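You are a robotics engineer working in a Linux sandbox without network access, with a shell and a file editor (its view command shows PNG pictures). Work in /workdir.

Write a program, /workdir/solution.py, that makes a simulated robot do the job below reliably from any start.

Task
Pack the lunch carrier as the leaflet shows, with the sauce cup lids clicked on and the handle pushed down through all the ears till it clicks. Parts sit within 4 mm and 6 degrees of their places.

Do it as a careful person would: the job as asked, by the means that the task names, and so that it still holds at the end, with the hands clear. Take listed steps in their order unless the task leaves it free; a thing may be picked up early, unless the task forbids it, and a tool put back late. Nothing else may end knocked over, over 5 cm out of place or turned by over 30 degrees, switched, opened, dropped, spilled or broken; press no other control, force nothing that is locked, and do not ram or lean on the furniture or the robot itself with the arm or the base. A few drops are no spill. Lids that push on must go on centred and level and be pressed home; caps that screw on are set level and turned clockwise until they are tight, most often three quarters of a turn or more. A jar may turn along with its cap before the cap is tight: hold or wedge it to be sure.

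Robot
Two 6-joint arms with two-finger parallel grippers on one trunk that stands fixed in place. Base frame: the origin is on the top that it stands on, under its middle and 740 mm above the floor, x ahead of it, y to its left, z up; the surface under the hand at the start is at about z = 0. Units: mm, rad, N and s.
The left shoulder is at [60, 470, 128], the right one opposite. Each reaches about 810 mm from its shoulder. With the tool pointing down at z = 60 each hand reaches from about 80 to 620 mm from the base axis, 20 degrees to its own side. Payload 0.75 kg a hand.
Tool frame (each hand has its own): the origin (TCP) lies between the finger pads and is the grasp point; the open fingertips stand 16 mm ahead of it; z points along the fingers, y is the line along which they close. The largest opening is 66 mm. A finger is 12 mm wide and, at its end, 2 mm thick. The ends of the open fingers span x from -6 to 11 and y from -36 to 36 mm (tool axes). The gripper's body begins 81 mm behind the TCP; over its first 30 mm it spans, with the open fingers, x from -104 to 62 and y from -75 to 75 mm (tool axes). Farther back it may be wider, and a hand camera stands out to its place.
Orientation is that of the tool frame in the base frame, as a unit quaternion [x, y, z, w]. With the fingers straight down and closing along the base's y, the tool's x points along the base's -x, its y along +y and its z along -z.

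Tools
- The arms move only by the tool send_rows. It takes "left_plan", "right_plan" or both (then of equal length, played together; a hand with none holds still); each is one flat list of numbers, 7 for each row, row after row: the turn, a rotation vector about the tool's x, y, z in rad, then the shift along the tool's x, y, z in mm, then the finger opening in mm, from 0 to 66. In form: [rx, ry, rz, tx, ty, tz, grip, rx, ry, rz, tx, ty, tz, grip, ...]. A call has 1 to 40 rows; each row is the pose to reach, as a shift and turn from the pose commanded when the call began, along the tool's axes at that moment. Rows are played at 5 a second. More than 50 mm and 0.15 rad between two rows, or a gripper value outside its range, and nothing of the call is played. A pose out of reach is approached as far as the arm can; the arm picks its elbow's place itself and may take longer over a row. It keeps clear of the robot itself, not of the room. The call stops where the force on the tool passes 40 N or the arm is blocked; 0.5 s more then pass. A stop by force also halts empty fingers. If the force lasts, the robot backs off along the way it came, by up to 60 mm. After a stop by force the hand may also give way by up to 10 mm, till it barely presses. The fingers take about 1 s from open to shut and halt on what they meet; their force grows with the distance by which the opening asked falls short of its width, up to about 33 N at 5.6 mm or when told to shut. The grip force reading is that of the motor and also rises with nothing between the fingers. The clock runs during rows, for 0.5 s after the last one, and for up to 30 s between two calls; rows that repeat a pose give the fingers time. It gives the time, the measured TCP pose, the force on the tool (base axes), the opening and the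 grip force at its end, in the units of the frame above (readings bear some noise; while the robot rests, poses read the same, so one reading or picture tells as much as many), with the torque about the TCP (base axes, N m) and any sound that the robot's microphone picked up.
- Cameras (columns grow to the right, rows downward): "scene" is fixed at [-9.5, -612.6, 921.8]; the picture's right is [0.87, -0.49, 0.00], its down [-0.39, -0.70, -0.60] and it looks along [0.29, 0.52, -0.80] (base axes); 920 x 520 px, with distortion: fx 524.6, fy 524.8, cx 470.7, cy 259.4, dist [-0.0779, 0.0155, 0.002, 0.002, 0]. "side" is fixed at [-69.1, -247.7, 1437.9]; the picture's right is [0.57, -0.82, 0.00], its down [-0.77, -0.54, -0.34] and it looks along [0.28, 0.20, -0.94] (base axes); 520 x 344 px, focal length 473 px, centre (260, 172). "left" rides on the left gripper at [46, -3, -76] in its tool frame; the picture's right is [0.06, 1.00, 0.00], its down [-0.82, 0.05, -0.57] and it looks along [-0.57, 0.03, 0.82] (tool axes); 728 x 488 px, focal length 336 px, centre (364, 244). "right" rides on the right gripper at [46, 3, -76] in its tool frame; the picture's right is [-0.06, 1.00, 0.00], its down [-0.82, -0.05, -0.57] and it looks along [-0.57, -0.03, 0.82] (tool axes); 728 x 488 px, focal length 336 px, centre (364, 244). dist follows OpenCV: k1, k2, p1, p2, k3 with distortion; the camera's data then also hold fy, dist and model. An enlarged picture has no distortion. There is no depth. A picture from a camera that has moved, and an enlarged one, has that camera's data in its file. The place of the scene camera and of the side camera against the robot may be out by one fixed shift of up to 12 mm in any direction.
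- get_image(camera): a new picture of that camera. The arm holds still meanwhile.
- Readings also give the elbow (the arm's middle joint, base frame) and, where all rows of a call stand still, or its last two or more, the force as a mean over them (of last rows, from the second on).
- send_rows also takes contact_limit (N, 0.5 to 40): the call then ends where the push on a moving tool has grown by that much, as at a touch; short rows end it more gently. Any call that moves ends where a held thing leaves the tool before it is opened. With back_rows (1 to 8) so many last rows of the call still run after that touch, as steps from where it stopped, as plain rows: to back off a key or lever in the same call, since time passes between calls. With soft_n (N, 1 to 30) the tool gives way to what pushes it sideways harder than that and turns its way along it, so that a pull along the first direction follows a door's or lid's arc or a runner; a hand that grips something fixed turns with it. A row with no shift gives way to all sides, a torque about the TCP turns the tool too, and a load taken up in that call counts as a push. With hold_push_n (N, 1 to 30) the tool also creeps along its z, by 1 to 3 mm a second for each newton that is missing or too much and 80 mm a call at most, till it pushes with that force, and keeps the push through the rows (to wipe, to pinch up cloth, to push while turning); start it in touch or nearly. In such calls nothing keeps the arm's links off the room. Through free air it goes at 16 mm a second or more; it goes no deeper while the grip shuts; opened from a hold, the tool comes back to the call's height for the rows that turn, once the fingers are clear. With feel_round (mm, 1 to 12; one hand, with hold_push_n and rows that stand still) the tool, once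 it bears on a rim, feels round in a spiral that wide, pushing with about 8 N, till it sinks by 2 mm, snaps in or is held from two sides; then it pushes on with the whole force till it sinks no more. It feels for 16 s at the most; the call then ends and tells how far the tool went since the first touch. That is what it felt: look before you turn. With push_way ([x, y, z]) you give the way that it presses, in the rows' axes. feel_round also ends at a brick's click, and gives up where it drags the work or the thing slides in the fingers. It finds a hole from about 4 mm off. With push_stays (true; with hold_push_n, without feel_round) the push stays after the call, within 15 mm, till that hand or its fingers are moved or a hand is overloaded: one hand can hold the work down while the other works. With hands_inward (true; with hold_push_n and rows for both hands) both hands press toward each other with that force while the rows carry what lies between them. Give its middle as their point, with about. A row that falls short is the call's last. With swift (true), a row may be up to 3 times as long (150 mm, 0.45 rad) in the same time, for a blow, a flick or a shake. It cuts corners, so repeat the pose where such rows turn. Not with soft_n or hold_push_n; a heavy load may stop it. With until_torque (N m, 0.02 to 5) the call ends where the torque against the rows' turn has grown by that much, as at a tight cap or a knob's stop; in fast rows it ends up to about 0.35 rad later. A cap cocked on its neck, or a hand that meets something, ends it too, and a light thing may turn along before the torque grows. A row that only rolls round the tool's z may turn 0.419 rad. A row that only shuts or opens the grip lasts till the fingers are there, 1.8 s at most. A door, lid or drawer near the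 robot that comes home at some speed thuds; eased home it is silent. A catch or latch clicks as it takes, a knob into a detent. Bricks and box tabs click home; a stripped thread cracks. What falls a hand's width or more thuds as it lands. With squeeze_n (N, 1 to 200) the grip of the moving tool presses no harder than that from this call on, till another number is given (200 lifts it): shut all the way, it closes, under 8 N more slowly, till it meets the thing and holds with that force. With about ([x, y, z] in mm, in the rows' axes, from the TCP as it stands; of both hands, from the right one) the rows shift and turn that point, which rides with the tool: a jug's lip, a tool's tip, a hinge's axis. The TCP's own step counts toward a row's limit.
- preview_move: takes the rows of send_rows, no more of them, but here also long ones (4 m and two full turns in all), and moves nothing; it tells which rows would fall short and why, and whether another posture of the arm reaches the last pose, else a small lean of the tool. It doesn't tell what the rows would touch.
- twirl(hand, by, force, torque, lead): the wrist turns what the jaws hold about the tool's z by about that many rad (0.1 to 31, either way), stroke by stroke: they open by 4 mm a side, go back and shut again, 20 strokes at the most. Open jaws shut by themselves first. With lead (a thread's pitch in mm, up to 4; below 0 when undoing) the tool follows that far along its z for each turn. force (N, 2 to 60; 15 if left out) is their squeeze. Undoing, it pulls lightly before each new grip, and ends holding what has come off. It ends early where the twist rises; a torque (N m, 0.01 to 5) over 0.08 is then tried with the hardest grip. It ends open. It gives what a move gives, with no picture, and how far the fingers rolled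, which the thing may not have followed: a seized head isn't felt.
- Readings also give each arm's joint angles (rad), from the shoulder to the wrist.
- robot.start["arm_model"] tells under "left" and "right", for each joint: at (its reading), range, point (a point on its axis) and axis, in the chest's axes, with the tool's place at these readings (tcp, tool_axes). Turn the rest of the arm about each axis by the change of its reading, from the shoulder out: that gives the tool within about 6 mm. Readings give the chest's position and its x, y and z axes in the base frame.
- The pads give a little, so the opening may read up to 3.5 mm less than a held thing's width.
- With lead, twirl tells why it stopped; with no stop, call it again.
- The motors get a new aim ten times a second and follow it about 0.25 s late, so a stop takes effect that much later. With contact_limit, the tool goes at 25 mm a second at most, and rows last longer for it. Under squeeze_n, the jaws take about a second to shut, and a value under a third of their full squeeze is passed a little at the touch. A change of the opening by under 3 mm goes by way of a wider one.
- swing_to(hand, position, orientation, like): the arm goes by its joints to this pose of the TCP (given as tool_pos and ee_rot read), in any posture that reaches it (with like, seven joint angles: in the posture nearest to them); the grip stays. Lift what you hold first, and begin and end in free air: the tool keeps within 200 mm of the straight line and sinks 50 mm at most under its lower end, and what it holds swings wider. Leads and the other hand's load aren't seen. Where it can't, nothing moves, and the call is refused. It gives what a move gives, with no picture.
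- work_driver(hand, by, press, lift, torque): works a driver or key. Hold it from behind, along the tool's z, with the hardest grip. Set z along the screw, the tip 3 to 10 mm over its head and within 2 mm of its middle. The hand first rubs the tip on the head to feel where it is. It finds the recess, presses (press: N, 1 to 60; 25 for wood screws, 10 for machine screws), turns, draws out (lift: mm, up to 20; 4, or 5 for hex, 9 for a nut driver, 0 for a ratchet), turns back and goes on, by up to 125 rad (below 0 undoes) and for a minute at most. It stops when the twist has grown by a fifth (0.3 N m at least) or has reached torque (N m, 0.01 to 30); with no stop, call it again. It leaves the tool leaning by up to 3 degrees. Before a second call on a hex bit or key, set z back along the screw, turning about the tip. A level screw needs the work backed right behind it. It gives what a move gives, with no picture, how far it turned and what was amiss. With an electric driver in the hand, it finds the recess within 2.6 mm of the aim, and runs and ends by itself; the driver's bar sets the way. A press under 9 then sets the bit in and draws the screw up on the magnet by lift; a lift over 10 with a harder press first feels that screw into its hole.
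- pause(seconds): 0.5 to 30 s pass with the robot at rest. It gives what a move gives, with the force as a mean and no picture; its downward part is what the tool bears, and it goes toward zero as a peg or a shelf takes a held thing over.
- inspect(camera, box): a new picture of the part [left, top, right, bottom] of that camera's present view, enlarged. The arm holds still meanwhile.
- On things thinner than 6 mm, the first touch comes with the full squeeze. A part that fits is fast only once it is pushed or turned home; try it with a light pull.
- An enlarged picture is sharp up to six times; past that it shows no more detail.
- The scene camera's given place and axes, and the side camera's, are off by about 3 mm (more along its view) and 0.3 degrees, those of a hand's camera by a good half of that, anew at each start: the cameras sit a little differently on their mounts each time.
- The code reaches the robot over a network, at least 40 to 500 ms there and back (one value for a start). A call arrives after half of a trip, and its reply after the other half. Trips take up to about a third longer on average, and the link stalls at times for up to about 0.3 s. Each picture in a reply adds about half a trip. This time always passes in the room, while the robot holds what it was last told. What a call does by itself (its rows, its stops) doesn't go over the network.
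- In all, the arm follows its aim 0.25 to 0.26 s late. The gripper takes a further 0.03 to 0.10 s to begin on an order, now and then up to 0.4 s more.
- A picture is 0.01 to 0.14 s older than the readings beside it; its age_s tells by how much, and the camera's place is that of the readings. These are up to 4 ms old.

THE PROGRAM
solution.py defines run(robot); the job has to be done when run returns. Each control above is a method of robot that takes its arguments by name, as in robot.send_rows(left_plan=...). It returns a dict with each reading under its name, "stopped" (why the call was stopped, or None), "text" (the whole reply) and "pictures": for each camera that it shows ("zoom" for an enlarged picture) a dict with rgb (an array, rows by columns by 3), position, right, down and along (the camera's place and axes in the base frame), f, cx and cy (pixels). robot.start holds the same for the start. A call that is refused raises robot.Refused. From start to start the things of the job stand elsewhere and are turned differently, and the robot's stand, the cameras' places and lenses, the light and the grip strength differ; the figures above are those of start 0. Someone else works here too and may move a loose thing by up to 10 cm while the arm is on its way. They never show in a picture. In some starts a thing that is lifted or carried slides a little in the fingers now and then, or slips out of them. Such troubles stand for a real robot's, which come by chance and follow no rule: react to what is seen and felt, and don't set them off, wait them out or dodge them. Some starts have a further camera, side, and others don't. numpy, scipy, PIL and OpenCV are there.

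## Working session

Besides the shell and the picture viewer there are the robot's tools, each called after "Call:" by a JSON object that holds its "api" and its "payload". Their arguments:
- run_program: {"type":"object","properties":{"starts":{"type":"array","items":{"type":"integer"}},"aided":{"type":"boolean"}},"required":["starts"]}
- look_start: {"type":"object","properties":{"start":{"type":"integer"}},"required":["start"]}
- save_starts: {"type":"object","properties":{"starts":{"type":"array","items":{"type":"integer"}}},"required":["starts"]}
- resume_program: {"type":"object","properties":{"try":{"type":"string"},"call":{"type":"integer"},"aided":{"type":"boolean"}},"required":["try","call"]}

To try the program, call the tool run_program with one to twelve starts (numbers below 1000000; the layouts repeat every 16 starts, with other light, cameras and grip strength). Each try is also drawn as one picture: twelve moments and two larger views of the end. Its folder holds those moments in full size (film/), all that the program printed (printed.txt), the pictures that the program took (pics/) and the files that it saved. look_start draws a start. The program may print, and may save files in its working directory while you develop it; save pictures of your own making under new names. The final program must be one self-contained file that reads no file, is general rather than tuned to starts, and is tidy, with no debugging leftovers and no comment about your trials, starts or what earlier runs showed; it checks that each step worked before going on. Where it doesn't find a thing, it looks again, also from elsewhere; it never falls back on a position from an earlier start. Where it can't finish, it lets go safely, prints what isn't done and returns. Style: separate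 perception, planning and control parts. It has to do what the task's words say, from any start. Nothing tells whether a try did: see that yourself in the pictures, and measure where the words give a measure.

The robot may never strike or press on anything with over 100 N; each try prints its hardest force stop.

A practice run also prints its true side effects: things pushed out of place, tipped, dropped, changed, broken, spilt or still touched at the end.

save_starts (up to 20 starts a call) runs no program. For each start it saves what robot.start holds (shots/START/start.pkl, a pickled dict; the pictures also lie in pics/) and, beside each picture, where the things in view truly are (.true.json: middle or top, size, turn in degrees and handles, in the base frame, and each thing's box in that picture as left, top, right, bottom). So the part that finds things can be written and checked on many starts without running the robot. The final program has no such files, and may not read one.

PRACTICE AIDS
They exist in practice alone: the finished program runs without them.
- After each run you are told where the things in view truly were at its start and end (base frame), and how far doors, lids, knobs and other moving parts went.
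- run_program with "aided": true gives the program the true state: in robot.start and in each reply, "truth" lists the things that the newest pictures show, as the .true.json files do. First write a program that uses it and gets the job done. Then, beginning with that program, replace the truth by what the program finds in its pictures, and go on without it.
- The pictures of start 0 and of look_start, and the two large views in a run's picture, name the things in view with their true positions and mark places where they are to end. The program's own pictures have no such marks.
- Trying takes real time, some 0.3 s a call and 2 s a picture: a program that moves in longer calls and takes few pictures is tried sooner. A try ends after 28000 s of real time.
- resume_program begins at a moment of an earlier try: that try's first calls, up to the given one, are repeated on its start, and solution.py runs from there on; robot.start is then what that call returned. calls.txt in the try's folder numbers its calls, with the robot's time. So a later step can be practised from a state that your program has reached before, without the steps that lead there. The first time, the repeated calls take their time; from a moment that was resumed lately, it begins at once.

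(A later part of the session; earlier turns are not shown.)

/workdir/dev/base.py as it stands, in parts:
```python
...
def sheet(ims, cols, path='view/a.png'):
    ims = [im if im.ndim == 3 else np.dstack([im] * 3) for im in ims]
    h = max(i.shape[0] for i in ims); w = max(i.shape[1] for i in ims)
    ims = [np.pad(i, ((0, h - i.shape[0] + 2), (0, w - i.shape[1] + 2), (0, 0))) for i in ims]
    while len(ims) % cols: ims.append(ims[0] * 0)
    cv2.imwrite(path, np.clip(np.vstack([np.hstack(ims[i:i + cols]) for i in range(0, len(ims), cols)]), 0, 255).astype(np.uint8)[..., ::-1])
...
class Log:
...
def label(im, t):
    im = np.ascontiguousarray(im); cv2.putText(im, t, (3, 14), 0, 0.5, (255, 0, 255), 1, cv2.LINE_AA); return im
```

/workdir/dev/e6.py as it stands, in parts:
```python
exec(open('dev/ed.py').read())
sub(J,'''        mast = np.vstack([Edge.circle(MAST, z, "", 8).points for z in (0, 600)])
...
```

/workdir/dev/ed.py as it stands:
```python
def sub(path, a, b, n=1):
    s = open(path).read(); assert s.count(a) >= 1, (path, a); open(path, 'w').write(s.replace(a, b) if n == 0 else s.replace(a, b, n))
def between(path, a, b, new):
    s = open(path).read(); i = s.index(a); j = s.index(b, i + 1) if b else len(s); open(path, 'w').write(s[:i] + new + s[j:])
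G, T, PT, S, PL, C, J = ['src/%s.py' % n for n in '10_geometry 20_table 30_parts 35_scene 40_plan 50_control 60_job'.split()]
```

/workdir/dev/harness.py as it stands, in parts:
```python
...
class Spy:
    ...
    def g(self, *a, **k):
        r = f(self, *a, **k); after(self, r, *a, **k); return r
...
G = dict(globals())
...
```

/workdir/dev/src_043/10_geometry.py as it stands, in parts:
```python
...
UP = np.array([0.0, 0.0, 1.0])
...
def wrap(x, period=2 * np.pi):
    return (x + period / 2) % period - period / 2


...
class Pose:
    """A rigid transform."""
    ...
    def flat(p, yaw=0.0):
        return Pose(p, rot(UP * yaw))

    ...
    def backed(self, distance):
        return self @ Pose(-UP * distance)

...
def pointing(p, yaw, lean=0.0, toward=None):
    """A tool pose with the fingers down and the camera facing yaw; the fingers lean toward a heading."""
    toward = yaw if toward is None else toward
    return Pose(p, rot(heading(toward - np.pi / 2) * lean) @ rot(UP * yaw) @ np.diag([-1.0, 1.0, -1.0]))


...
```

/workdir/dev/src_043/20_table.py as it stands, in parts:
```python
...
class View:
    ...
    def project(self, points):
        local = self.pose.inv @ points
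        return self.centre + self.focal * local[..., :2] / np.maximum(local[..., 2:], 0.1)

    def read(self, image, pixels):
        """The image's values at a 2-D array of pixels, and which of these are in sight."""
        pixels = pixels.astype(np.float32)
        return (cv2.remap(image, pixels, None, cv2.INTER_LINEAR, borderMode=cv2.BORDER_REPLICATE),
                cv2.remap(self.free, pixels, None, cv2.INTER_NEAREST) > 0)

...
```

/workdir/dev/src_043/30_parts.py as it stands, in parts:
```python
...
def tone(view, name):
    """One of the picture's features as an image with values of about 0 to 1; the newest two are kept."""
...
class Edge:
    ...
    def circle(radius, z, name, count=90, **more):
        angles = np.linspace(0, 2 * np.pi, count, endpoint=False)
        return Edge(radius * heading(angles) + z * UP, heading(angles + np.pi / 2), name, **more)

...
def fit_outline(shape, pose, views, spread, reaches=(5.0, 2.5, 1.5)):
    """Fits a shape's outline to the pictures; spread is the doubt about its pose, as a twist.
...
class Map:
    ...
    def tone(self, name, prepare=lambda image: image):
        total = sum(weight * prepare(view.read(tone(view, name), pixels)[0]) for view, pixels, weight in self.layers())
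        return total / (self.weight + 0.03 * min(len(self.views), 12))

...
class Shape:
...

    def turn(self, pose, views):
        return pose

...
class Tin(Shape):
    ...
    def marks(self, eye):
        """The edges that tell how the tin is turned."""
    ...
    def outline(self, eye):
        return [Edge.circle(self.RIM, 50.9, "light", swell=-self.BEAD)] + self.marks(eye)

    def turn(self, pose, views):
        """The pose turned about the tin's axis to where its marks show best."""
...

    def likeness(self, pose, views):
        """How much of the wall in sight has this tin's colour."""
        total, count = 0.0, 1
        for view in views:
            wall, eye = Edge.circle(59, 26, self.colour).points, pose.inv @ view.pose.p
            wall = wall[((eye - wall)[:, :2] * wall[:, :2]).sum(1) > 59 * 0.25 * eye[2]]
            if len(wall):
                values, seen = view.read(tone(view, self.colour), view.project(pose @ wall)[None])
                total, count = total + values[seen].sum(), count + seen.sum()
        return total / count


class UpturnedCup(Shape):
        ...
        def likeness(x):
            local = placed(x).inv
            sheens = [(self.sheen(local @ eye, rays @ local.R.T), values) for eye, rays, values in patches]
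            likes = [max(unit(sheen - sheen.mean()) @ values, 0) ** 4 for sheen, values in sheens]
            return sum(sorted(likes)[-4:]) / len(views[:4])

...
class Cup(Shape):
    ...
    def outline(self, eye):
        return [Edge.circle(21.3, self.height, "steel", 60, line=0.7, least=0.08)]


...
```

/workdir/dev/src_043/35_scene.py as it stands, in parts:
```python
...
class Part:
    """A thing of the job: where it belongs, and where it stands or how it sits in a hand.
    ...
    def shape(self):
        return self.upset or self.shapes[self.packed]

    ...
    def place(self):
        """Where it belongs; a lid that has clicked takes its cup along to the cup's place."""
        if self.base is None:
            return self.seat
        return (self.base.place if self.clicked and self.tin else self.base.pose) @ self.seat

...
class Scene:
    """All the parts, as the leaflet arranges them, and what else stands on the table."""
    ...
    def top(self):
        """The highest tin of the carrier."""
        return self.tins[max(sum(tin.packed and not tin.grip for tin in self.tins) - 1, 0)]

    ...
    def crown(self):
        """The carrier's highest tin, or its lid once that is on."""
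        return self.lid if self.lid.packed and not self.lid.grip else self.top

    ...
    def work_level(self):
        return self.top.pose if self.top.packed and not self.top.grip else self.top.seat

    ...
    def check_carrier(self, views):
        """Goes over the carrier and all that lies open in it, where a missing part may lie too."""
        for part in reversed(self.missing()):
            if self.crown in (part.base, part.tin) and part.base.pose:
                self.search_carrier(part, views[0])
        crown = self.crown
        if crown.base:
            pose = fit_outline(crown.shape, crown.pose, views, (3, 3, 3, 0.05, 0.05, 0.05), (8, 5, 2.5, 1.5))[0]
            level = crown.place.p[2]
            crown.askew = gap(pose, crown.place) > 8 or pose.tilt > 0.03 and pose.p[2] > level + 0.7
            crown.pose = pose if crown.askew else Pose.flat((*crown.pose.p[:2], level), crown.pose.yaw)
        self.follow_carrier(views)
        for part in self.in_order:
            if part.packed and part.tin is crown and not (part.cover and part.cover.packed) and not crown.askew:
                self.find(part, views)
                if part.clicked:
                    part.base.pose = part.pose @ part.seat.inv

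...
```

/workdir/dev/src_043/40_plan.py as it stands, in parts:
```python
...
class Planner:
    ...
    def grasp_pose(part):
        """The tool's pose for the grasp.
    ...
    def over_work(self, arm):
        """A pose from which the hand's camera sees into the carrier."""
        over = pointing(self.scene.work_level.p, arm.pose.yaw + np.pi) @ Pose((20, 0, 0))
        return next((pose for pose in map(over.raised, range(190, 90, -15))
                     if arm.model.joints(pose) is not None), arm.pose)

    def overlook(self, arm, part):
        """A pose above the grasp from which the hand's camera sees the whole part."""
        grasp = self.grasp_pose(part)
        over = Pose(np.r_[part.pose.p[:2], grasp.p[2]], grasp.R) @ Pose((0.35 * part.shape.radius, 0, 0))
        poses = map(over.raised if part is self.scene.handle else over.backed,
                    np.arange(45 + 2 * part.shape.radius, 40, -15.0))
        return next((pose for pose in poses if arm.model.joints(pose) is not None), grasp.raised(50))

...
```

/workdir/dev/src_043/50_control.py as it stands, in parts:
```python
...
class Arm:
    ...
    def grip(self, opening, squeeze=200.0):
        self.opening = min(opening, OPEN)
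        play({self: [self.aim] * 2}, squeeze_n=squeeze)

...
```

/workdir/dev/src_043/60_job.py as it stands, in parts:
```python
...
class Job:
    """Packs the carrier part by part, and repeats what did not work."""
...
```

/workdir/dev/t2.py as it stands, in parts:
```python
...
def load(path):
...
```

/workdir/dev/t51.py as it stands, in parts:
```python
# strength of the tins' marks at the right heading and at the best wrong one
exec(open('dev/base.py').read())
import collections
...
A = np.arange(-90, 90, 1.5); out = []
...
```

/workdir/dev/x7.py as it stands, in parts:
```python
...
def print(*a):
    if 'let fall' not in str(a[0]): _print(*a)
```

```bash
cd /workdir; cat > dev/t52.py <<'E'
import pickle, numpy as np, collections, sys
np.set_printoptions(precision=2, suppress=True, linewidth=200)
out = sum((pickle.load(open('/tmp/marks_%s.pkl' % k, 'rb')) for k in sys.argv[1]), []); A = np.arange(-90, 90, 1.5); G = collections.defaultdict(list)
for d, i, c, kind, n, share, s in out:
    t = s.sum(1); near = abs(A) < 4
    G[c, kind, n].append((t[near].max(), t[abs(A) > 7].max(), A[near][t[near].argmax()], d, i, A[t.argmax()]))
for k in sorted(G):
    a = np.array([g[:3] for g in G[k]]); print(k, len(a), 'true', np.percentile(a[:, 0], (0, 10, 50, 100)), 'wrong', np.percentile(a[:, 1], (50, 90, 100)), 'lead', np.percentile(a[:, 0] - a[:, 1], (0, 10, 50)), 'peak at', np.percentile(a[:, 2], (0, 100)))
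    print('      ', [(g[3][4:], g[4], g[5], round(g[1] - g[0], 2)) for g in G[k] if g[1] > g[0] + 0.3][:5])
E
python3 dev/t52.py ab | sed 's/np.float64//g'
```

```text
('pale', 'hand', 2) 79 true [ 3.78  9.85 11.   14.34] wrong [0.93 1.77 2.59] lead [3.06 8.99 9.9 ] peak at [0.  1.5]
       []
('pale', 'stack', 2) 240 true [ 7.48 12.08 17.62 25.34] wrong [3.37 4.17 5.01] lead [ 5.58  9.3  14.68] peak at [-1.5  1.5]
       []
('pale', 'table', 1) 48 true [ 7.2   7.4   9.54 12.8 ] wrong [0.85 1.74 2.24] lead [6.6  6.73 8.63] peak at [-1.5  0. ]
       []
('pale', 'table', 2) 45 true [ 4.3   8.3  18.8  20.39] wrong [1.69 2.33 2.43] lead [ 3.77  6.27 17.27] peak at [0. 0.]
       []
('teal', 'hand', 2) 58 true [ 3.37  8.42 11.16 14.4 ] wrong [1.21 1.82 2.21] lead [ 1.47  7.7  10.15] peak at [-3.   1.5]
       []
('teal', 'table', 1) 52 true [ 7.2   7.22  9.57 12.8 ] wrong [1.09 1.93 2.19] lead [6.2  6.68 8.64] peak at [-1.5  0. ]
       []
('teal', 'table', 2) 394 true [ 5.85 11.09 23.66 26.35] wrong [3.28 4.14 5.19] lead [ 3.74  9.18 20.43] peak at [-1.5  0. ]
       []
('yellow', 'hand', 2) 84 true [-0.02  3.37  3.98  6.  ] wrong [1.39 2.27 3.55] lead [-0.88  1.92  2.46] peak at [-1.5  1.5]
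       [('start28', 146, (-18.0), np.float32(0.36)), ('start36', 149, (45.0), np.float32(0.47)), ('start44', 149, (6.0), np.float32(0.88))]
('yellow', 'stack', 2) 72 true [3.29 3.68 6.8  9.15] wrong [2.34 2.84 3.32] lead [0.43 1.4  4.47] peak at [0. 0.]
       []
('yellow', 'table', 1) 48 true [0.  0.  0.  4.8] wrong [0.38 1.27 1.59] lead [-0.43 -0.3  -0.1 ] peak at [-3.  0.]
       [('start28', 143, (66.0), np.float32(0.43)), ('start36', 146, (76.5), np.float32(0.35)), ('start44', 147, (61.5), np.float32(0.41)), ('start45', 127, (72.0), np.float32(0.43)), ('start46', 122, (-57.0), np.float32(0.3))]
('yellow', 'table', 2) 39 true [0.  0.  2.6 4.8] wrong [1.01 1.27 1.46] lead [-0.38 -0.15  1.59] peak at [-3.   1.5]
       [('start42', 136, (51.0), np.float32(0.38)), ('start43', 125, (-88.5), np.float32(0.35))]
```

```bash
cd /workdir; python3 - <<'E'
exec(open('dev/ed.py').read())
between(PT, '''    def turn(self, pose, views):
        """The pose turned about the tin's axis''', '''    def likeness(self, pose, views):
        """How much of the wall''', '''    def _strength(self, pose, views):
        """How plainly the marks show at this pose; a whole ear in one picture gives about 3.5."""
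        total = 0.0
        for view in views:
            for edge in self.marks(pose.inv @ view.pose.p):
                if len(edge.points):
                    sides = edge.points[:, None] + np.cross(edge.tangents, UP)[:, None] * np.array([[-3], [0], [3]])
                    values, seen = view.read(tone(view, edge.name), view.project(pose @ sides))
                    lines = values[:, 1] - 0.75 * values[:, ::2].max(1) - 0.25 * values[:, ::2].min(1)
                    total += (np.clip(lines, -0.05, 0.2) * seen.all(1)).sum()
        return total

    def fit(self, pose, views, *how):
        """The rim fits at any turn, so the tin is turned anew wherever its marks show clearly better."""
        pose, share, covariance = fit_outline(self, pose, views, *how)
        turned = max(map(pose.turned, np.radians(np.arange(-90, 90, 1.5))), key=lambda one: self._strength(one, views))
        if self._strength(turned, views) > self._strength(pose, views) + 1.0:
            return fit_outline(self, turned, views, *how)
        return pose, share, covariance

''')
sub(S, """            pose = fit_outline(crown.shape, crown.pose, views, (3, 3, 3, 0.05, 0.05, 0.05), (8, 5, 2.5, 1.5))[0]
            level = crown.place.p[2]
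""", """            pose = crown.shape.fit(crown.pose, views, (3, 3, 3, 0.05, 0.05, 0.05), (8, 5, 2.5, 1.5))[0]
            level, twisted = crown.place.p[2], abs(wrap(pose.yaw - crown.pose.yaw)) > 0.03 and not crown.shape.round
""")
sub(S, """            crown.pose = pose if crown.askew else Pose.flat((*crown.pose.p[:2], level), crown.pose.yaw)
""", """            seated = Pose.flat((*crown.pose.p[:2], level), (pose if twisted else crown.pose).yaw)
            crown.pose = pose if crown.askew else seated
""")
sub(PL, """        \"\"\"A pose from which the hand's camera sees into the carrier.\"\"\"
        over = pointing(self.scene.work_level.p, arm.pose.yaw + np.pi) @ Pose((20, 0, 0))
""", """        \"\"\"A pose from which the hand's camera sees into the carrier, and the ears of a tin with no divider.\"\"\"
        aside = 20 if self.scene.top.shape.divided else 36
        over = pointing(self.scene.work_level.p, arm.pose.yaw + np.pi) @ Pose((aside, 0, 0))
""")
sub(PL, """        grasp = self.grasp_pose(part)
        over = Pose(np.r_[part.pose.p[:2], grasp.p[2]], grasp.R) @ Pose((0.35 * part.shape.radius, 0, 0))
""", """        grasp, aside = self.grasp_pose(part), 36 if isinstance(part.shape, Tin) else 0.35 * part.shape.radius
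        over = Pose(np.r_[part.pose.p[:2], grasp.p[2]], grasp.R) @ Pose((aside, 0, 0))
""")
E
awk 'length>120' src/*.py
cat > dev/t53.py <<'E'
# how far the crown's measured heading lies from the believed one in check_carrier; handle overlook shares
exec(open('dev/base.py').read())
import collections; G = collections.defaultdict(list); H = []
for d in sorted(glob.glob('runs/02[0459]*/log.pkl')):
    d = d[5:-8]; L = Log(d.replace('_start', '_')); h = []
    for i, f in enumerate(L.fits):
        if f['shape'][0] == 'Tin' and tuple(f['spread']) == (3, 3, 3, 0.05, 0.05, 0.05):
            G[f['shape'][1]['colour']].append(np.degrees(wrap(Pose(*f['out']).yaw - Pose(*f['pose']).yaw)))
        if f['shape'][0] == 'Handle' and len(f['views']) == 1 and f['pose'][1][2, 2] > 0.99: h.append('%d:%.2f' % (i, f['share']))
    H.append(d[9:] + ' ' + ','.join(h))
for k in G: print(k, len(G[k]), np.percentile(G[k], (0, 5, 50, 95, 100)))
print(' | '.join(H))
E
python3 dev/t53.py
```

```text
teal 219 [-0.52 -0.15  0.06  0.49  1.23]
pale 166 [-1.38 -0.37  0.11  1.17  1.59]
yellow 35 [-0.65 -0.54 -0.31  0.05  0.11]
17 185:0.62,186:0.97 | 18 150:0.85,151:0.97 | 19  | 22 146:0.90,147:0.94 | 23  | 24 148:0.88,149:0.98 | 25 171:0.90,172:0.98 | 26 160:0.87,161:0.95 | 27 147:0.90,148:0.98 | 28  | 29 152:0.87,153:0.98 | 30 157:0.79,158:0.93 | 19 155:0.86,156:0.97 | 21 150:0.88,151:0.92 | 23 158:0.85,159:0.92 | 28 167:0.79,168:0.98 | 33 141:0.67,142:0.98 | 34 142:0.83,143:0.95 | 35 164:0.98,165:0.97 | 36 163:0.84,164:0.98 | 37 163:0.85,164:0.97 | 38 168:0.94,169:0.95 | 39 160:0.88,161:0.98 | 40 146:0.89,147:0.98 | 123460 149:0.69,150:0.98 | 41 150:0.90,151:0.98 | 42 151:0.91,152:0.98 | 43 140:0.94,141:0.97 | 44 164:0.83,165:0.95 | 45 144:0.85,145:0.93 | 46 139:0.87,140:0.97 | 47 141:0.80,142:0.97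 | 48 173:0.88,174:0.97 | 500001 155:0.60,156:0.98 | 700002 149:0.82,150:0.93 | 900003 144:0.82,145:0.93 | 52  | 53 180:0.92,181:0.97 | 55 160:0.85,161:0.98
```

```bash
cd /workdir; sed -i 's/crown.pose.yaw)) > 0.03 and not crown.shape.round/crown.pose.yaw)) > 0.05 and not crown.shape.round/' src/35_scene.py
cat > dev/x8.py <<'E'
# fixture: the headings of the tins are believed wrongly, before the grasp and in the hand
SKIP = (1, 2, 3, 4, 6, 7)
_take = Job.take_hold
def true_yaw(part): return next((np.radians(t['yaw']) for t in SPY.truth if t['name'] == part.name), np.nan)
def take_hold(job, part):
    if part not in job.scene.tins[1:]: return _take(job, part)
    rng = np.random.default_rng(int(abs(part.pose.p[0]) * 1000)); part.n = getattr(part, 'n', 0) + 1
    if not part.packed: a = rng.choice([-18, 18, rng.uniform(-90, 90), rng.uniform(-90, 90)]); part.pose = part.pose.turned(np.radians(a)); print('DROP believed off', part.name, round(a))
    _take(job, part)
    print('DROP at grasp off by %.1f' % np.degrees(wrap(part.pose.yaw - true_yaw(part), np.pi)))
    if part.n <= (3 if part is job.scene.tins[2] else 1):
        a = rng.choice([-1, 1]) * (18, 12, 30)[part.n - 1]; part.grip = part.grip.turned(np.radians(a)); part.tries = 0; print('DROP twisted in hand', a)
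Job.take_hold = take_hold
_done = Part.done
Part.done = property(lambda s: getattr(s, 'skip', False) or _done.fget(s))
_init = Scene.__init__
def init(s):
    _init(s)
    for k in SKIP: s.in_order[k].skip = True
Scene.__init__ = init
E
dev/mk.sh 99 - 0 dev/x8.py
```

```text
(no output)
```

Call:
{"api": "run_program", "payload": {"starts": [94,12,4,1,9,10], "aided": true}}

```text
start 94: the program ran to its end; ended at 608 s after 361 calls; force stops 0; side effects: none; picture: runs/045_start94/film.png
truly, at the start (base frame, mm): teal tin middle [227.0, -20.0, 26.0], turned 20.0 degrees; cream tin middle [171.0, 169.0, 26.0], turned -63.0 degrees; yellow tin middle [436.0, 87.0, 26.0], turned 157.0 degrees; tin lid middle [508.0, -342.0, 17.0], turned 11.0 degrees; sauce cup middle [386.0, 290.0, 16.0], turned 111.0 degrees; spring roll middle [90.0, -166.0, 13.0], turned -29.0 degrees; sauce cup middle [314.0, 219.0, 16.0], turned -99.0 degrees; spring roll middle [73.0, -243.0, 13.0], turned -171.0 degrees; sauce cup lid middle [298.0, 330.0, 6.0], turned 57.0 degrees; sauce cup lid middle [472.0, 259.0, 6.0], turned -13.0 degrees; carrier handle middle [457.0, -109.0, 107.0], turned -98.0 degrees; leaflet middle [658.0, 235.0, 133.0], turned -95.0 degrees; square dish middle [257.0, -195.0, 4.0], turned -90.0 degrees
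truly, at the end (base frame, mm): teal tin middle [202.0, 0.0, 26.0], turned -18.0 degrees; cream tin middle [202.0, 0.0, 72.0], turned -18.0 degrees; yellow tin middle [201.0, 1.0, 118.0], turned 163.0 degrees; tin lid middle [201.0, 2.0, 155.0], turned 67.0 degrees; sauce cup middle [386.0, 290.0, 16.0], turned 111.0 degrees; spring roll middle [90.0, -166.0, 13.0], turned -29.0 degrees; sauce cup middle [314.0, 219.0, 16.0], turned -99.0 degrees; spring roll middle [73.0, -243.0, 13.0], turned -171.0 degrees; sauce cup lid middle [298.0, 330.0, 6.0], turned 57.0 degrees; sauce cup lid middle [472.0, 259.0, 6.0], turned -13.0 degrees; carrier handle middle [202.0, 0.0, 117.0], turned -18.0 degrees; square dish middle [257.0, -195.0, 4.0], turned -90.0 degrees
Trying again: the carrier handle is not to be seen
sur 1 6 6 9 9 9 9 10 11 rec sur 11 | calls 361 real 858

start 12: the program ran to its end; ended at 495 s after 305 calls; force stops 0; side effects: none; picture: runs/045_start12/film.png
truly, at the start (base frame, mm): teal tin middle [206.0, -64.0, 26.0], turned 8.0 degrees; cream tin middle [180.0, 123.0, 26.0], turned -66.0 degrees; yellow tin middle [440.0, 51.0, 26.0], turned 21.0 degrees; tin lid middle [426.0, -458.0, 17.0], turned -146.0 degrees; sauce cup middle [327.0, 256.0, 16.0], turned 176.0 degrees; spring roll middle [259.0, -276.0, 17.0], turned 82.0 degrees; sauce cup middle [125.0, 254.0, 16.0], turned 179.0 degrees; spring roll middle [251.0, -404.0, 13.0], turned 158.0 degrees; sauce cup lid middle [409.0, 295.0, 6.0], turned -72.0 degrees; sauce cup lid middle [300.0, 405.0, 6.0], turned 91.0 degrees; carrier handle middle [411.0, -172.0, 107.0], turned -69.0 degrees; handle holder middle [413.0, -172.0, 25.0], turned -69.0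 degrees; square dish middle [226.0, -262.0, 4.0], turned -96.0 degrees; leaflet middle [667.0, 82.0, 133.0], turned -91.0 degrees
truly, at the end (base frame, mm): teal tin middle [199.0, -44.0, 26.0], turned 161.0 degrees; cream tin middle [198.0, -42.0, 72.0], turned -20.0 degrees; yellow tin middle [199.0, -42.0, 118.0], turned -19.0 degrees; tin lid middle [200.0, -41.0, 155.0], turned -76.0 degrees; sauce cup middle [327.0, 256.0, 16.0], turned 176.0 degrees; spring roll middle [259.0, -276.0, 17.0], turned 82.0 degrees; sauce cup middle [125.0, 254.0, 16.0], turned 179.0 degrees; spring roll middle [251.0, -404.0, 13.0], turned 158.0 degrees; sauce cup lid middle [409.0, 295.0, 6.0], turned -72.0 degrees; sauce cup lid middle [300.0, 405.0, 6.0], turned 91.0 degrees; carrier handle middle [199.0, -44.0, 117.0], turned -19.0 degrees; square dish middle [226.0, -262.0, 4.0], turned -96.0 degrees; handle holder middle [411.0, -172.0, 25.0], turned -69.0 degrees
sur 1 6 9 9 9 9 10 11 | calls 305 real 700

start 4: the program ran to its end; ended at 647 s after 299 calls; force stops 0; side effects: none; picture: runs/045_start4/film.png
truly, at the start (base frame, mm): teal tin middle [243.0, -42.0, 26.0], turned -76.0 degrees; cream tin middle [219.0, 134.0, 26.0], turned 91.0 degrees; yellow tin middle [426.0, 83.0, 26.0], turned 68.0 degrees; tin lid middle [485.0, -368.0, 17.0], turned -55.0 degrees; sauce cup middle [328.0, 353.0, 16.0], turned 160.0 degrees; spring roll middle [283.0, -377.0, 13.0], turned 29.0 degrees; sauce cup middle [358.0, 279.0, 16.0], turned 91.0 degrees; spring roll middle [303.0, -227.0, 17.0], turned 109.0 degrees; sauce cup lid middle [487.0, 298.0, 6.0], turned -100.0 degrees; sauce cup lid middle [173.0, 264.0, 6.0], turned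 -145.0 degrees; carrier handle middle [426.0, -125.0, 107.0], turned -113.0 degrees; handle holder middle [429.0, -126.0, 25.0], turned -113.0 degrees; square dish middle [266.0, -257.0, 4.0], turned -87.0 degrees; leaflet middle [652.0, 253.0, 133.0], turned -87.0 degrees
truly, at the end (base frame, mm): teal tin middle [152.0, -27.0, 26.0], turned 167.0 degrees; cream tin middle [152.0, -28.0, 72.0], turned 170.0 degrees; yellow tin middle [152.0, -27.0, 118.0], turned -10.0 degrees; tin lid middle [152.0, -28.0, 155.0], turned 12.0 degrees; sauce cup middle [328.0, 353.0, 16.0], turned 160.0 degrees; spring roll middle [283.0, -377.0, 13.0], turned 29.0 degrees; sauce cup middle [358.0, 279.0, 16.0], turned 91.0 degrees; spring roll middle [303.0, -227.0, 17.0], turned 109.0 degrees; sauce cup lid middle [487.0, 298.0, 6.0], turned -100.0 degrees; sauce cup lid middle [173.0, 264.0, 6.0], turned -145.0 degrees; carrier handle middle [152.0, -27.0, 117.0], turned -11.0 degrees; square dish middle [266.0, -257.0, 4.0], turned -87.0 degrees
Trying again: stopped in row 12 (right hand): the held thing left the tool; the commanded pose is now the measured one
sur 1 6 9 9 10 rec sur 10 11 | calls 299 real 856

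start 1: the program ran to its end; ended at 581 s after 354 calls; force stops 0; side effects: none; picture: runs/045_start1/film.png
truly, at the start (base frame, mm): teal tin middle [278.0, 42.0, 26.0], turned -99.0 degrees; cream tin middle [198.0, 241.0, 26.0], turned 113.0 degrees; yellow tin middle [372.0, 230.0, 26.0], turned 97.0 degrees; tin lid middle [429.0, -245.0, 17.0], turned 5.0 degrees; sauce cup middle [444.0, 401.0, 16.0], turned -25.0 degrees; spring roll middle [176.0, -303.0, 13.0], turned -54.0 degrees; sauce cup middle [516.0, 321.0, 16.0], turned 67.0 degrees; spring roll middle [118.0, -79.0, 13.0], turned 0.0 degrees; sauce cup lid middle [272.0, 392.0, 6.0], turned -132.0 degrees; sauce cup lid middle [407.0, 524.0, 6.0], turned -51.0 degrees; carrier handle middle [489.0, -66.0, 107.0], turned -67.0 degrees; leaflet middle [666.0, 274.0, 133.0], turned -88.0 degrees
truly, at the end (base frame, mm): teal tin middle [231.0, 9.0, 26.0], turned -20.0 degrees; cream tin middle [231.0, 11.0, 72.0], turned 160.0 degrees; yellow tin middle [231.0, 11.0, 118.0], turned 159.0 degrees; tin lid middle [232.0, 12.0, 155.0], turned 59.0 degrees; sauce cup middle [444.0, 401.0, 16.0], turned -25.0 degrees; spring roll middle [176.0, -303.0, 13.0], turned -54.0 degrees; sauce cup middle [516.0, 321.0, 16.0], turned 67.0 degrees; spring roll middle [118.0, -79.0, 13.0], turned 0.0 degrees; sauce cup lid middle [272.0, 392.0, 6.0], turned -132.0 degrees; sauce cup lid middle [407.0, 524.0, 6.0], turned -51.0 degrees; carrier handle middle [231.0, 9.0, 117.0], turned -21.0 degrees; square dish middle [257.0, -145.0, 4.0], turned -90.0 degrees
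Trying again: the carrier handle does not go into the ears
sur 1 6 6 9 9 9 9 10 11 rec 11 | calls 354 real 840

start 9: the program ran to its end; ended at 631 s after 338 calls; force stops 0; side effects: none; picture: runs/045_start9/film.png
truly, at the start (base frame, mm): teal tin middle [225.0, -68.0, 26.0], turned -90.0 degrees; cream tin middle [181.0, 121.0, 26.0], turned -98.0 degrees; yellow tin middle [446.0, 74.0, 26.0], turned -147.0 degrees; tin lid middle [534.0, -383.0, 17.0], turned 112.0 degrees; sauce cup middle [163.0, 253.0, 16.0], turned -60.0 degrees; spring roll middle [293.0, -272.0, 17.0], turned -165.0 degrees; sauce cup middle [318.0, 309.0, 16.0], turned -116.0 degrees; spring roll middle [110.0, -197.0, 13.0], turned -152.0 degrees; sauce cup lid middle [236.0, 401.0, 6.0], turned 123.0 degrees; sauce cup lid middle [445.0, 218.0, 6.0], turned 153.0 degrees; carrier handle middle [427.0, -184.0, 107.0], turned -103.0 degrees; square dish middle [260.0, -229.0, 4.0], turned -81.0 degrees; handle holder middle [429.0, -185.0, 25.0], turned -103.0 degrees
truly, at the end (base frame, mm): teal tin middle [237.0, -14.0, 26.0], turned 157.0 degrees; cream tin middle [236.0, -13.0, 72.0], turned -24.0 degrees; yellow tin middle [236.0, -12.0, 118.0], turned 157.0 degrees; tin lid middle [235.0, -12.0, 155.0], turned 164.0 degrees; sauce cup middle [163.0, 253.0, 16.0], turned -60.0 degrees; spring roll middle [293.0, -272.0, 17.0], turned -165.0 degrees; sauce cup middle [318.0, 309.0, 16.0], turned -116.0 degrees; spring roll middle [110.0, -197.0, 13.0], turned -152.0 degrees; sauce cup lid middle [236.0, 401.0, 6.0], turned 123.0 degrees; sauce cup lid middle [445.0, 218.0, 6.0], turned 153.0 degrees; carrier handle middle [237.0,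 -14.0, 117.0], turned -23.0 degrees; square dish middle [260.0, -229.0, 4.0], turned -81.0 degrees; handle holder middle [429.0, -185.0, 25.0], turned -103.0 degrees
sur 1 6 6 9 9 9 9 10 11 | calls 338 real 883

start 10: the program ran to its end; ended at 424 s after 247 calls; force stops 0; side effects: none; picture: runs/045_start10/film.png
truly, at the start (base frame, mm): teal tin middle [281.0, -92.0, 26.0], turned -88.0 degrees; cream tin middle [248.0, 104.0, 26.0], turned -73.0 degrees; yellow tin middle [462.0, 57.0, 26.0], turned -98.0 degrees; tin lid middle [415.0, -412.0, 17.0], turned -140.0 degrees; sauce cup middle [413.0, 385.0, 16.0], turned -165.0 degrees; spring roll middle [147.0, -240.0, 13.0], turned 104.0 degrees; sauce cup middle [266.0, 434.0, 16.0], turned -130.0 degrees; spring roll middle [123.0, -130.0, 13.0], turned -102.0 degrees; sauce cup lid middle [480.0, 251.0, 6.0], turned 153.0 degrees; sauce cup lid middle [355.0, 265.0, 6.0], turned -27.0 degrees; carrier handle middle [422.0, -169.0, 107.0], turned -75.0 degrees; square dish middle [257.0, -245.0, 4.0], turned -90.0 degrees; leaflet middle [662.0, 158.0, 133.0], turned -92.0 degrees; handle holder middle [424.0, -168.0, 25.0], turned -75.0 degrees
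truly, at the end (base frame, mm): teal tin middle [202.0, -33.0, 26.0], turned -18.0 degrees; cream tin middle [201.0, -32.0, 72.0], turned -16.0 degrees; yellow tin middle [202.0, -32.0, 118.0], turned 164.0 degrees; tin lid middle [201.0, -31.0, 155.0], turned -81.0 degrees; sauce cup middle [413.0, 385.0, 16.0], turned -165.0 degrees; spring roll middle [147.0, -240.0, 13.0], turned 104.0 degrees; sauce cup middle [266.0, 434.0, 16.0], turned -130.0 degrees; spring roll middle [123.0, -130.0, 13.0], turned -102.0 degrees; sauce cup lid middle [480.0, 251.0, 6.0], turned 153.0 degrees; sauce cup lid middle [355.0, 265.0, 6.0], turned -27.0 degrees; carrier handle middle [202.0, -33.0, 117.0], turned -16.0 degrees; square dish middle [257.0, -245.0, 4.0], turned -90.0 degrees; handle holder middle [422.0, -168.0, 25.0], turned -75.0 degrees
sur 1 6 9 9 10 11 | calls 247 real 607
```

```bash
cd /workdir; for d in runs/045_*; do echo == $d; grep "^DROP\|^  TRUE" $d/log.txt | sed 's/teal tin [^;]*yaw \([-0-9]*\) tilt [0-9]*/T\1/; s/cream tin \[[^;]*yaw \([-0-9]*\) tilt [0-9]*/C\1/; s/yellow tin \[[^;]*yaw \([-0-9]*\) tilt [0-9]*/Y\1/; s/; tin lid.*//; s/DROP //; s/  TRUE//' | tr '\n' '|' | cut -c1-700; echo; done
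```

```text
== runs/045_start1
 T0| T0|believed off cream tin 44|at grasp off by 0.3|twisted in hand 18| T18; C0|at grasp off by 0.2| T-1; C0|believed off yellow tin 33|at grasp off by 0.9|twisted in hand -18| T-19; C-18; Y0|at grasp off by -0.8|twisted in hand 12| T12; C12; Y0|at grasp off by -2.2|twisted in hand 30| T31; C30; Y0|at grasp off by 1.4| T1; C1; Y0| T1; C1; Y0| T1; C1; Y0| T1; C1; Y0| T1; C1; Y0|

== runs/045_start10
 T0| T0|believed off cream tin -67|at grasp off by -0.6|twisted in hand -18| T-2; C0|believed off yellow tin -18|at grasp off by 2.5|twisted in hand 18| T16; C18; Y0|at grasp off by -2.5|twisted in hand -12| T-2; C-1; Y0| T-2; C-1; Y0| T-2; C0; Y0|

== runs/045_start12
 T0| T0|believed off cream tin 29|at grasp off by -0.4|twisted in hand -18| T0; C0|believed off yellow tin 14|at grasp off by -0.2|twisted in hand 18| T18; C18; Y0|at grasp off by -1.7|twisted in hand 12| T11; C11; Y0|at grasp off by -2.1|twisted in hand 30| T30; C30; Y0|at grasp off by -0.7| T0; C-1; Y0| T0; C-1; Y0| T0; C-1; Y0|

== runs/045_start4
 T0| T0|believed off cream tin -61|at grasp off by -0.3|twisted in hand -18| T-2; C0|believed off yellow tin 75|at grasp off by -0.6|twisted in hand 18| T16; C19; Y0|at grasp off by 0.4|twisted in hand 12| T-3; C0; Y0| T-3; C0; Y0| T-3; C0; Y0| T-3; C0; Y0| T-3; C0; Y0| T-3; C0; Y0|

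== runs/045_start9
 T-0| T0|believed off cream tin 28|at grasp off by 0.4|twisted in hand 18| T18; C0|at grasp off by 0.1| T0; C0|believed off yellow tin -7|at grasp off by -0.0|twisted in hand 18| T18; C18; Y0|at grasp off by -0.6|twisted in hand 12| T12; C12; Y0|at grasp off by -1.5|twisted in hand -30| T-30; C-30; Y0|at grasp off by -1.7| T0; C-1; Y0| T0; C-1; Y0| T0; C-1; Y0|

== runs/045_start94
 T0| T0|believed off cream tin -49|at grasp off by 0.2|twisted in hand 18| T18; C0|at grasp off by -0.3| T1; C0|believed off yellow tin -18|at grasp off by 0.5|twisted in hand -18| T-18; C-18; Y0|at grasp off by -0.1|twisted in hand 12| T11; C11; Y0|at grasp off by -0.3|twisted in hand -30| T-31; C-31; Y0|at grasp off by -0.6| T-1; C-1; Y0| T-1; C-1; Y0| T-1; C-1; Y0| T-1; C-1; Y0| T-1; C-1; Y0| T-1; C-1; Y0|
```

```bash
cd /workdir; grep -A8 "STEP 11" runs/045_start94/log.txt | cut -c1-170 | head -24; echo; grep -B14 -A3 "does not go into" runs/045_start1/log.txt | cut -c1-230 | head -24
```

```text
STEP 11 carrier handle after call 269 t=452 cpu 31
   fit130 Handle v1 share 0.80 moved [-0.5 -3.4  0. ] [ 0.  -0.  -1.2] -> [ 450.2 -125.3   10. ]
   fit131 Handle v1 share 0.74 moved [1.8 1.3 0. ] [-0.   0.  -2.5] -> [ 448.5 -136.6   10. ]
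   fit132 Handle v1 share 0.75 moved [ 0.5  3.2 -0. ] [-0.   0.  -0.2] -> [ 449.  -133.4   10. ]
   TROUBLE ('the carrier handle is not to be seen',) ['advance', 'pack', 'take_hold', 'take_hold', 'approach', 'find']
Trying again: the carrier handle is not to be seen
  TRUE teal tin [-1.8  2.6 26. ] yaw -1 tilt 0; cream tin [-1.5  1.6 72. ] yaw -1 tilt 0; yellow tin [  0.   0. 118.] yaw 0 tilt 0; tin lid [  0.   0. 155.] yaw 85 tilt 0
  SEEN teal tin [ 0.8  0.2 -0. ] yaw 0.5; yellow tin [ 0.   0.  92.6] yaw 0.0; cream tin [ 0.2  0.2 46.3] yaw 0.0; tin lid [ -0.9   0.  138.9] yaw -90.0
STEP recover after call 272 t=457 cpu 32
--
STEP 11 carrier handle after call 305 t=500 cpu 35
   fit143 Handle v1 share 0.84 moved [ 0.1 -0.2  0. ] [-0.   0.  -0.1] -> [ 451.3 -117.8   10. ]
   go #312 miss [-1.4  1.9 -2.3]
   fit144 Handle v1 share 0.95 moved [-0.9 -2.   0. ] [ 0.  -0.   0.1] -> [ 450.4 -119.9   10. ]
   fit145 Handle v2 share 0.85 moved [ 0.1 -0.1 -0. ] [ 0.  -0.   0.2] -> [ 450.5 -120.    10. ]
   grip #315 right width 49.8 force 0.0
   go #316 miss [ 0.7 -0.6 -0.6]
   go #317 miss [0.1 0.5 0.2]
   grip #318 right width 15.5 force 21.2

   go #299 miss [ 1.2 -0.2  0.7] held [ -1.3  -0.2 133.3] yaw -0.0 tilt [ 0. -0.] F [5.9, 13.0, 6.8] te[231, 9, 26]/-20/0 cr[231, 10, 72]/160/0 ye[231, 11, 118]/159/0 ca[234, 21, 251]/-21/6
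   go #300 miss [ 0.2 -0.1  0.5] held [ -0.6   0.7 133.1] yaw -0.2 tilt [ 0.1 -0.2] F [6.1, 13.2, 7.2] te[231, 9, 26]/-20/0 cr[231, 10, 72]/160/0 ye[231, 11, 118]/159/0 ca[233, 21, 250]/-21/6
   go #301 miss [0.8 0.1 0.8] held [ -0.9  -0.8 133.4] yaw -0.1 tilt [0.1 0.1] F [4.0, 13.9, 6.9] te[231, 9, 26]/-20/0 cr[231, 10, 72]/160/0 ye[231, 11, 118]/159/0 ca[234, 21, 251]/-21/6
   go #302 miss [-0.5  0.2  0.1] held [  0.9  -0.1 132.7] yaw 0.3 tilt [-0.1  0. ] F [5.8, 13.3, 6.3] te[231, 9, 26]/-20/0 cr[231, 10, 72]/160/0 ye[231, 11, 118]/159/0 ca[232, 22, 250]/-21/6
   go #303 miss [-0.6  0.   0.5] held [  0.3   0.1 133.1] yaw 0.1 tilt [0.1 0. ] F [4.9, 13.3, 8.2] te[231, 9, 26]/-20/0 cr[231, 10, 72]/160/0 ye[231, 11, 118]/159/0 ca[233, 21, 251]/-21/6
   fit142 WholeHandle v1 share 0.72 moved [-0.4 -0.1 -0.6] [ 0.1 -0.1 -0. ] -> [  2.6 100.3 158.1]
   fit143 WholeHandle v1 share 0.76 moved [-0.9 -2.   0.3] [ 0.9 -0.7 -0.8] -> [  2.2  98.4 159. ]
   fit144 WholeHandle v1 share 0.87 moved [ -0.4 -11.8   6. ] [ 4.6 -0.8 -1.3] -> [  2.7  88.6 164.7]
   go #307 miss [ 0.3  0.9 -0.1] held [ -0.5  -0.9 132.5] yaw 0.2 tilt [ 0.2 -0. ] F [5.8, 14.1, 8.0] te[231, 9, 26]/-20/0 cr[231, 10, 72]/160/0 ye[231, 11, 118]/159/0 ca[232, 17, 249]/-22/1
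   go #308 miss [ 0.1 -1.   0.3] held [  0.4   0.3 132.9] yaw -0.4 tilt [-0.3  0.2] F [4.5, 14.1, 8.1] te[231, 9, 26]/-20/0 cr[231, 10, 72]/160/0 ye[231, 11, 118]/159/0 ca[232, 15, 249]/-23/1
   fit145 WholeHandle v1 share 0.85 moved [0.4 0.  0.5] [ 0.2  0.1 -0. ] -> [  3.1  88.6 165.2]
   fit146 WholeHandle v1 share 0.85 moved [ 0.5 -0.3  0.8] [ 0.8 -0.1 -0.3] -> [  3.2  88.3 165.5]
   go #312 miss [ 2.  -1.8  7.4] held [ -2.5  -2.1 113.1] yaw -0.6 tilt [-0.2  1.3] F [4.7, 11.6, 7.9] te[231, 9, 26]/-20/0 cr[231, 10, 72]/160/0 ye[231, 11, 118]/159/0 ca[233, 14, 230]/-22/2
   go #313 miss [ 0.4 -0.5  0.2] held [ -3.   -1.2 138.2] yaw -0.8 tilt [-0.2  1.2] F [-2.7, -8.0, -7.1] te[231, 9, 26]/-20/0 cr[231, 10, 72]/160/0 ye[231, 11, 118]/159/0 ca[233, 14, 255]/-23/2
   TROUBLE ('the carrier handle does not go into the ears',) ['work', 'work', 'advance', 'advance', 'pack', 'push_in']
Trying again: the carrier handle does not go into the ears
  TRUE teal tin [-0.7  1.9 26. ] yaw 1 tilt 0; cream tin [-0.4  0.9 72. ] yaw 1 tilt 0; yellow tin [  0.   0. 118.] yaw 0 tilt 0; tin lid [ -0.6  -1.3 155. ] yaw 80 tilt 0; carrier handle [  0.5  -4.1 249. ] yaw -2 tilt 2
  SEEN teal tin [-1.2  0.6  0. ] yaw -0.4; yellow tin [ 0.   0.  92.6] yaw 0.0; cream tin [-0.1 -0.2 46.3] yaw -0.1; tin lid [  1.1   0.  138.9] yaw 89.8
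STEP recover after call 313 t=511 cpu 34
```

```bash
cd /workdir; grep -A22 "STEP 11" runs/045_start1/log.txt | sed 's/te\[.* ca/ca/; s/F \[[^]]*\]//' | cut -c1-150 | head -20
cat > dev/t54.py <<'E'
exec(open('dev/base.py').read())
ims = []
for r in ('045_94', '045_1', '045_4', '045_9', '045_10', '045_12', '025_45', '025_47', '025_48', '024_39', '024_40', '025_43'):
    L = Log(r)
    i = next(i for i, f in enumerate(L.fits) if f['shape'][0] == 'Handle' and len(f['views']) == 1 and f['pose'][1][2, 2] > 0.99)
    sh, p, o, vs, f = L.fit(i); v = vs[0]; cov = fit_outline(sh, p, vs, f['spread'])[2]
    im = v.rgb.copy(); im[v.free == 0] //= 2
    for e in sh.outline(o.inv @ v.pose.p):
        for q in v.project(o @ e.points): cv2.circle(im, tuple(int(a) for a in q), 2, (0, 255, 0), -1)
    ims.append(label(cv2.resize(im, (364, 244), interpolation=cv2.INTER_AREA), '%s sd %.1f eye %s' % (r, (cov[0, 0] + cov[1, 1]) ** 0.5, (o.inv @ v.pose.p).round())))
sheet(ims, 4)
E
python3 dev/t54.py
```

```text
STEP 11 carrier handle after call 271 t=429 cpu 32
   fit136 Handle v1 share 0.61 moved [0.2 1.4 0. ] [-0.   0.  -0.1] -> [480.1 -68.7  10. ]
   go #275 miss [-1.4  1.  -0.6]
   fit137 Handle v1 share 0.97 moved [-0.3 -2.1  0. ] [0.  0.  0.3] -> [479.8 -70.8  10. ]
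   fit138 Handle v2 share 0.61 moved [-0.   0.4 -0. ] [-0. -0. -0.] -> [479.8 -70.4  10. ]
   grip #278 right width 49.7 force 0.0
   go #279 miss [-1.2  0.3  1.4]
   go #280 miss [-0.4  0.8  1.5]
   go #281 miss [0.2 0.6 0.8]
   grip #282 right width 16.5 force 32.1
   go #283 miss [ 0.2 -1.5 -1.4] held [269.4  18.5  65.3] yaw 134.6 tilt [-0.3  0.1]  ca[490, -67, 181]/-67/2
   fit139 Handle v3 share 0.83 moved [0.8 0.5 0.6] [0. 0. 0.] -> [  3.9 104.7 155.8]
   fit140 WholeHandle v3 share 0.83 moved [ 1.1  0.5 -0.3] [-0.5  1.   0.4] -> [  3.1 100.3 158.7]
   fit141 TinLid v3 share 0.92 moved [ 0.3  0.8 -0. ] [-0.  0. -0.] -> [225.2   9.9 138.9]
   go #298 miss [1.4 0.3 1.1] held [ -0.5  -2.4 133.7] yaw 0.1 tilt [-0.2  0.5]  ca[231, 14, 250]/-21/1
   go #299 miss [ 1.2 -0.2  0.7] held [ -1.3  -0.2 133.3] yaw -0.0 tilt [ 0. -0.]  ca[234, 21, 251]/-21/6
   go #300 miss [ 0.2 -0.1  0.5] held [ -0.6   0.7 133.1] yaw -0.2 tilt [ 0.1 -0.2]  ca[233, 21, 250]/-21/6
   go #301 miss [0.8 0.1 0.8] held [ -0.9  -0.8 133.4] yaw -0.1 tilt [0.1 0.1]  ca[234, 21, 251]/-21/6
   go #302 miss [-0.5  0.2  0.1] held [  0.9  -0.1 132.7] yaw 0.3 tilt [-0.1  0. ]  ca[232, 22, 250]/-21/6
   go #303 miss [-0.6  0.   0.5] held [  0.3   0.1 133.1] yaw 0.1 tilt [0.1 0. ]  ca[233, 21, 251]/-21/6
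```

View /workdir/view/a.png

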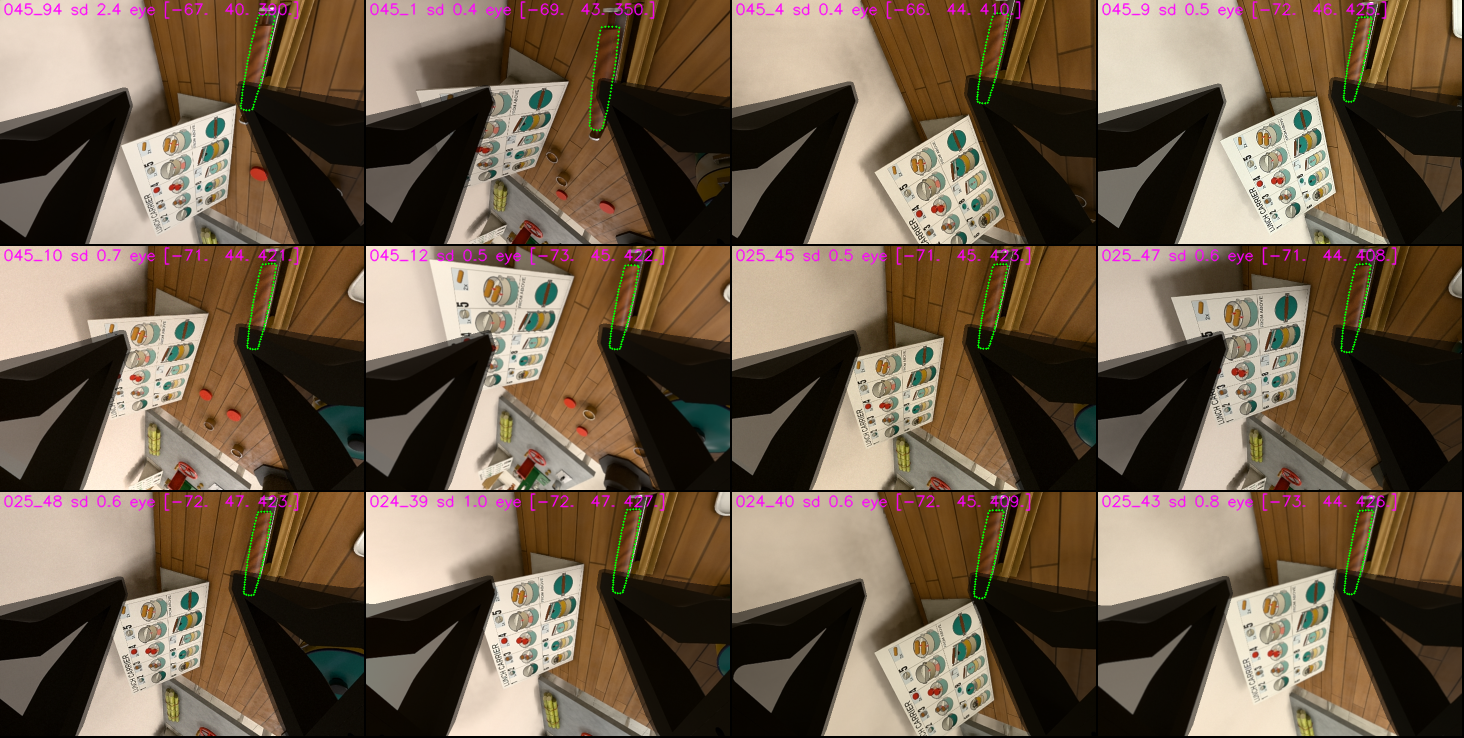

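```bash
cd /workdir; python3 - <<'E'
exec(open('dev/ed.py').read())
sub(PL, """        poses = map(over.raised if part is self.scene.handle else over.backed,
                    np.arange(45 + 2 * part.shape.radius, 40, -15.0))
""", """        heights = np.arange(45 + 2 * part.shape.radius, 40, -15.0)
        poses = map(over.backed(60).raised, heights - 50) if part is self.scene.handle else map(over.backed, heights)
""")
E
awk 'length>120' src/*.py; cat dev/j32.py; ls runs/043_start92/pics/*.png | xargs -n1 basename | tail -52 | head -24 | tr '\n' ' '
```

```text
import numpy as np
D = {
61: ([(185,-10,165),(185,-11,165),(184,-10,165)],(184,-10),[(178,-37),(193,19)],[(179,-33,164),(191,13,164)],(185,-10,-15)),
62: ([(200,-3,-17),(199,-4,-17),(200,-4,163)],(199,-3),[(208,24),(193,-30)],[(206,18,163),(191,-28,163)],(200,-3,-17)),
63: ([(202,-3,-17),(201,-4,162),(200,-3,162)],(200,-2),[(193,-29),(210,22)],[(191,-26,162),(208,18,161)],(202,-3,-18)),
64: ([(254,-30,-24),(254,-31,-24),(254,-32,-23)],(254,-31),[(242,-55),(266,-5)],[(243,-54,-24)],(254,-30,-23)),
65: ([(232,2,-20),(232,1,160),(232,1,161)],(232,2),[(240,27),(222,-26)],[(223,-19,160),(242,23,-21)],(232,2,-19)),
66: ([(203,-4,-17),(203,-5,-17),(203,-6,163)],(202,-5),[(196,-32),(212,22)],[(196,-26,163),(210,19,-18)],(203,-4,-17)),
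67: ([(247,-6,-21),(247,-6,-22),(248,-6,159)],(248,-6),[(236,-33),(257,20)],[(257,16,-23),(238,-28,157)],(247,-6,-21)),
68: ([(199,-36,-17),(199,-37,-17),(199,-37,-18)],(199,-36),[(208,-10),(191,-64)],[(191,-59,160),(206,-15,162)],(199,-36,-18)),
69: ([(242,-4,-20),(242,-4,-21),(243,-5,160)],(242,-4),[(251,23),(232,-30)],[(234,-27,-21),(253,19,157)],(242,-4,-19)),
70: ([(248,9,-22),(249,10,157),(249,10,158)],(250,11),[(260,36),(238,-17)],[(241,-12,-24),(260,33,157)],(248,9,-22)),
71: ([(191,-24,-17),(190,-24,163),(191,-23,-16)],(190,-22),[(182,-51),(199,4)],[(181,-47,-18),(195,0,163)],(191,-24,-17)),
72: ([(258,-17,-24),(258,-17,-24),(258,-17,157)],(258,-16),[(269,7),(247,-42)],[(248,-39,-25),(267,5,-21)],(258,-17,-24))}
def off(t, p, y):
    a = np.radians(t[2]); d = np.subtract(p[:2], t[:2]); u = d @ (np.cos(a), np.sin(a)); v = d @ (-np.sin(a), np.cos(a)); return np.hypot(u, abs(v) - y)
ang = lambda a, b: abs((a - b + 90) % 180 - 90)
for s, (T, lid, cups, rolls, h) in D.items():
    print(s, 'tins %.1f' % max(off(T[0], T[1], 0), off(T[1], T[2], 0), off(T[0], T[2], 0), off(T[2], lid, 0)), 'cups', [round(off(T[0], c, 28), 1).item() for c in cups], 'rolls', [round(off(T[1], r, 24), 1).item() for r in rolls], 'turn', max([ang(r[2], T[1][2]) for r in rolls] + [ang(t[2], T[0][2]) for t in (*T, h)]))
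287_right.png 288_zoom.png 294_right.png 295_zoom.png 298_right.png 302_right.png 311_right.png 312_zoom.png 317_right.png 318_zoom.png 325_right.png 326_zoom.png 330_right.png 333_right.png 343_right.png 344_zoom.png 349_right.png 350_zoom.png 357_right.png 358_zoom.png 361_right.png 364_left.png 367_left.png 379_left.png 
```

```bash
cd /workdir; python3 - <<'E'
import cv2
a=cv2.imread('runs/043_start92/pics/357_right.png')[0:244,182:546]; b=cv2.imread('runs/043_start92/pics/358_zoom.png')
import numpy as np
cv2.imwrite('view/a.png', np.hstack([cv2.resize(a,(450,300)),cv2.resize(b,(450,300))]))
E
cat src/*.py > solution.py; mkdir -p dev/src_046; cp src/*.py dev/src_046/; python3 -c "import runpy; runpy.run_path('solution.py')"; md5sum solution.py
```

```text
df987e386eebcdc5391eb0c677446b59  solution.py
```

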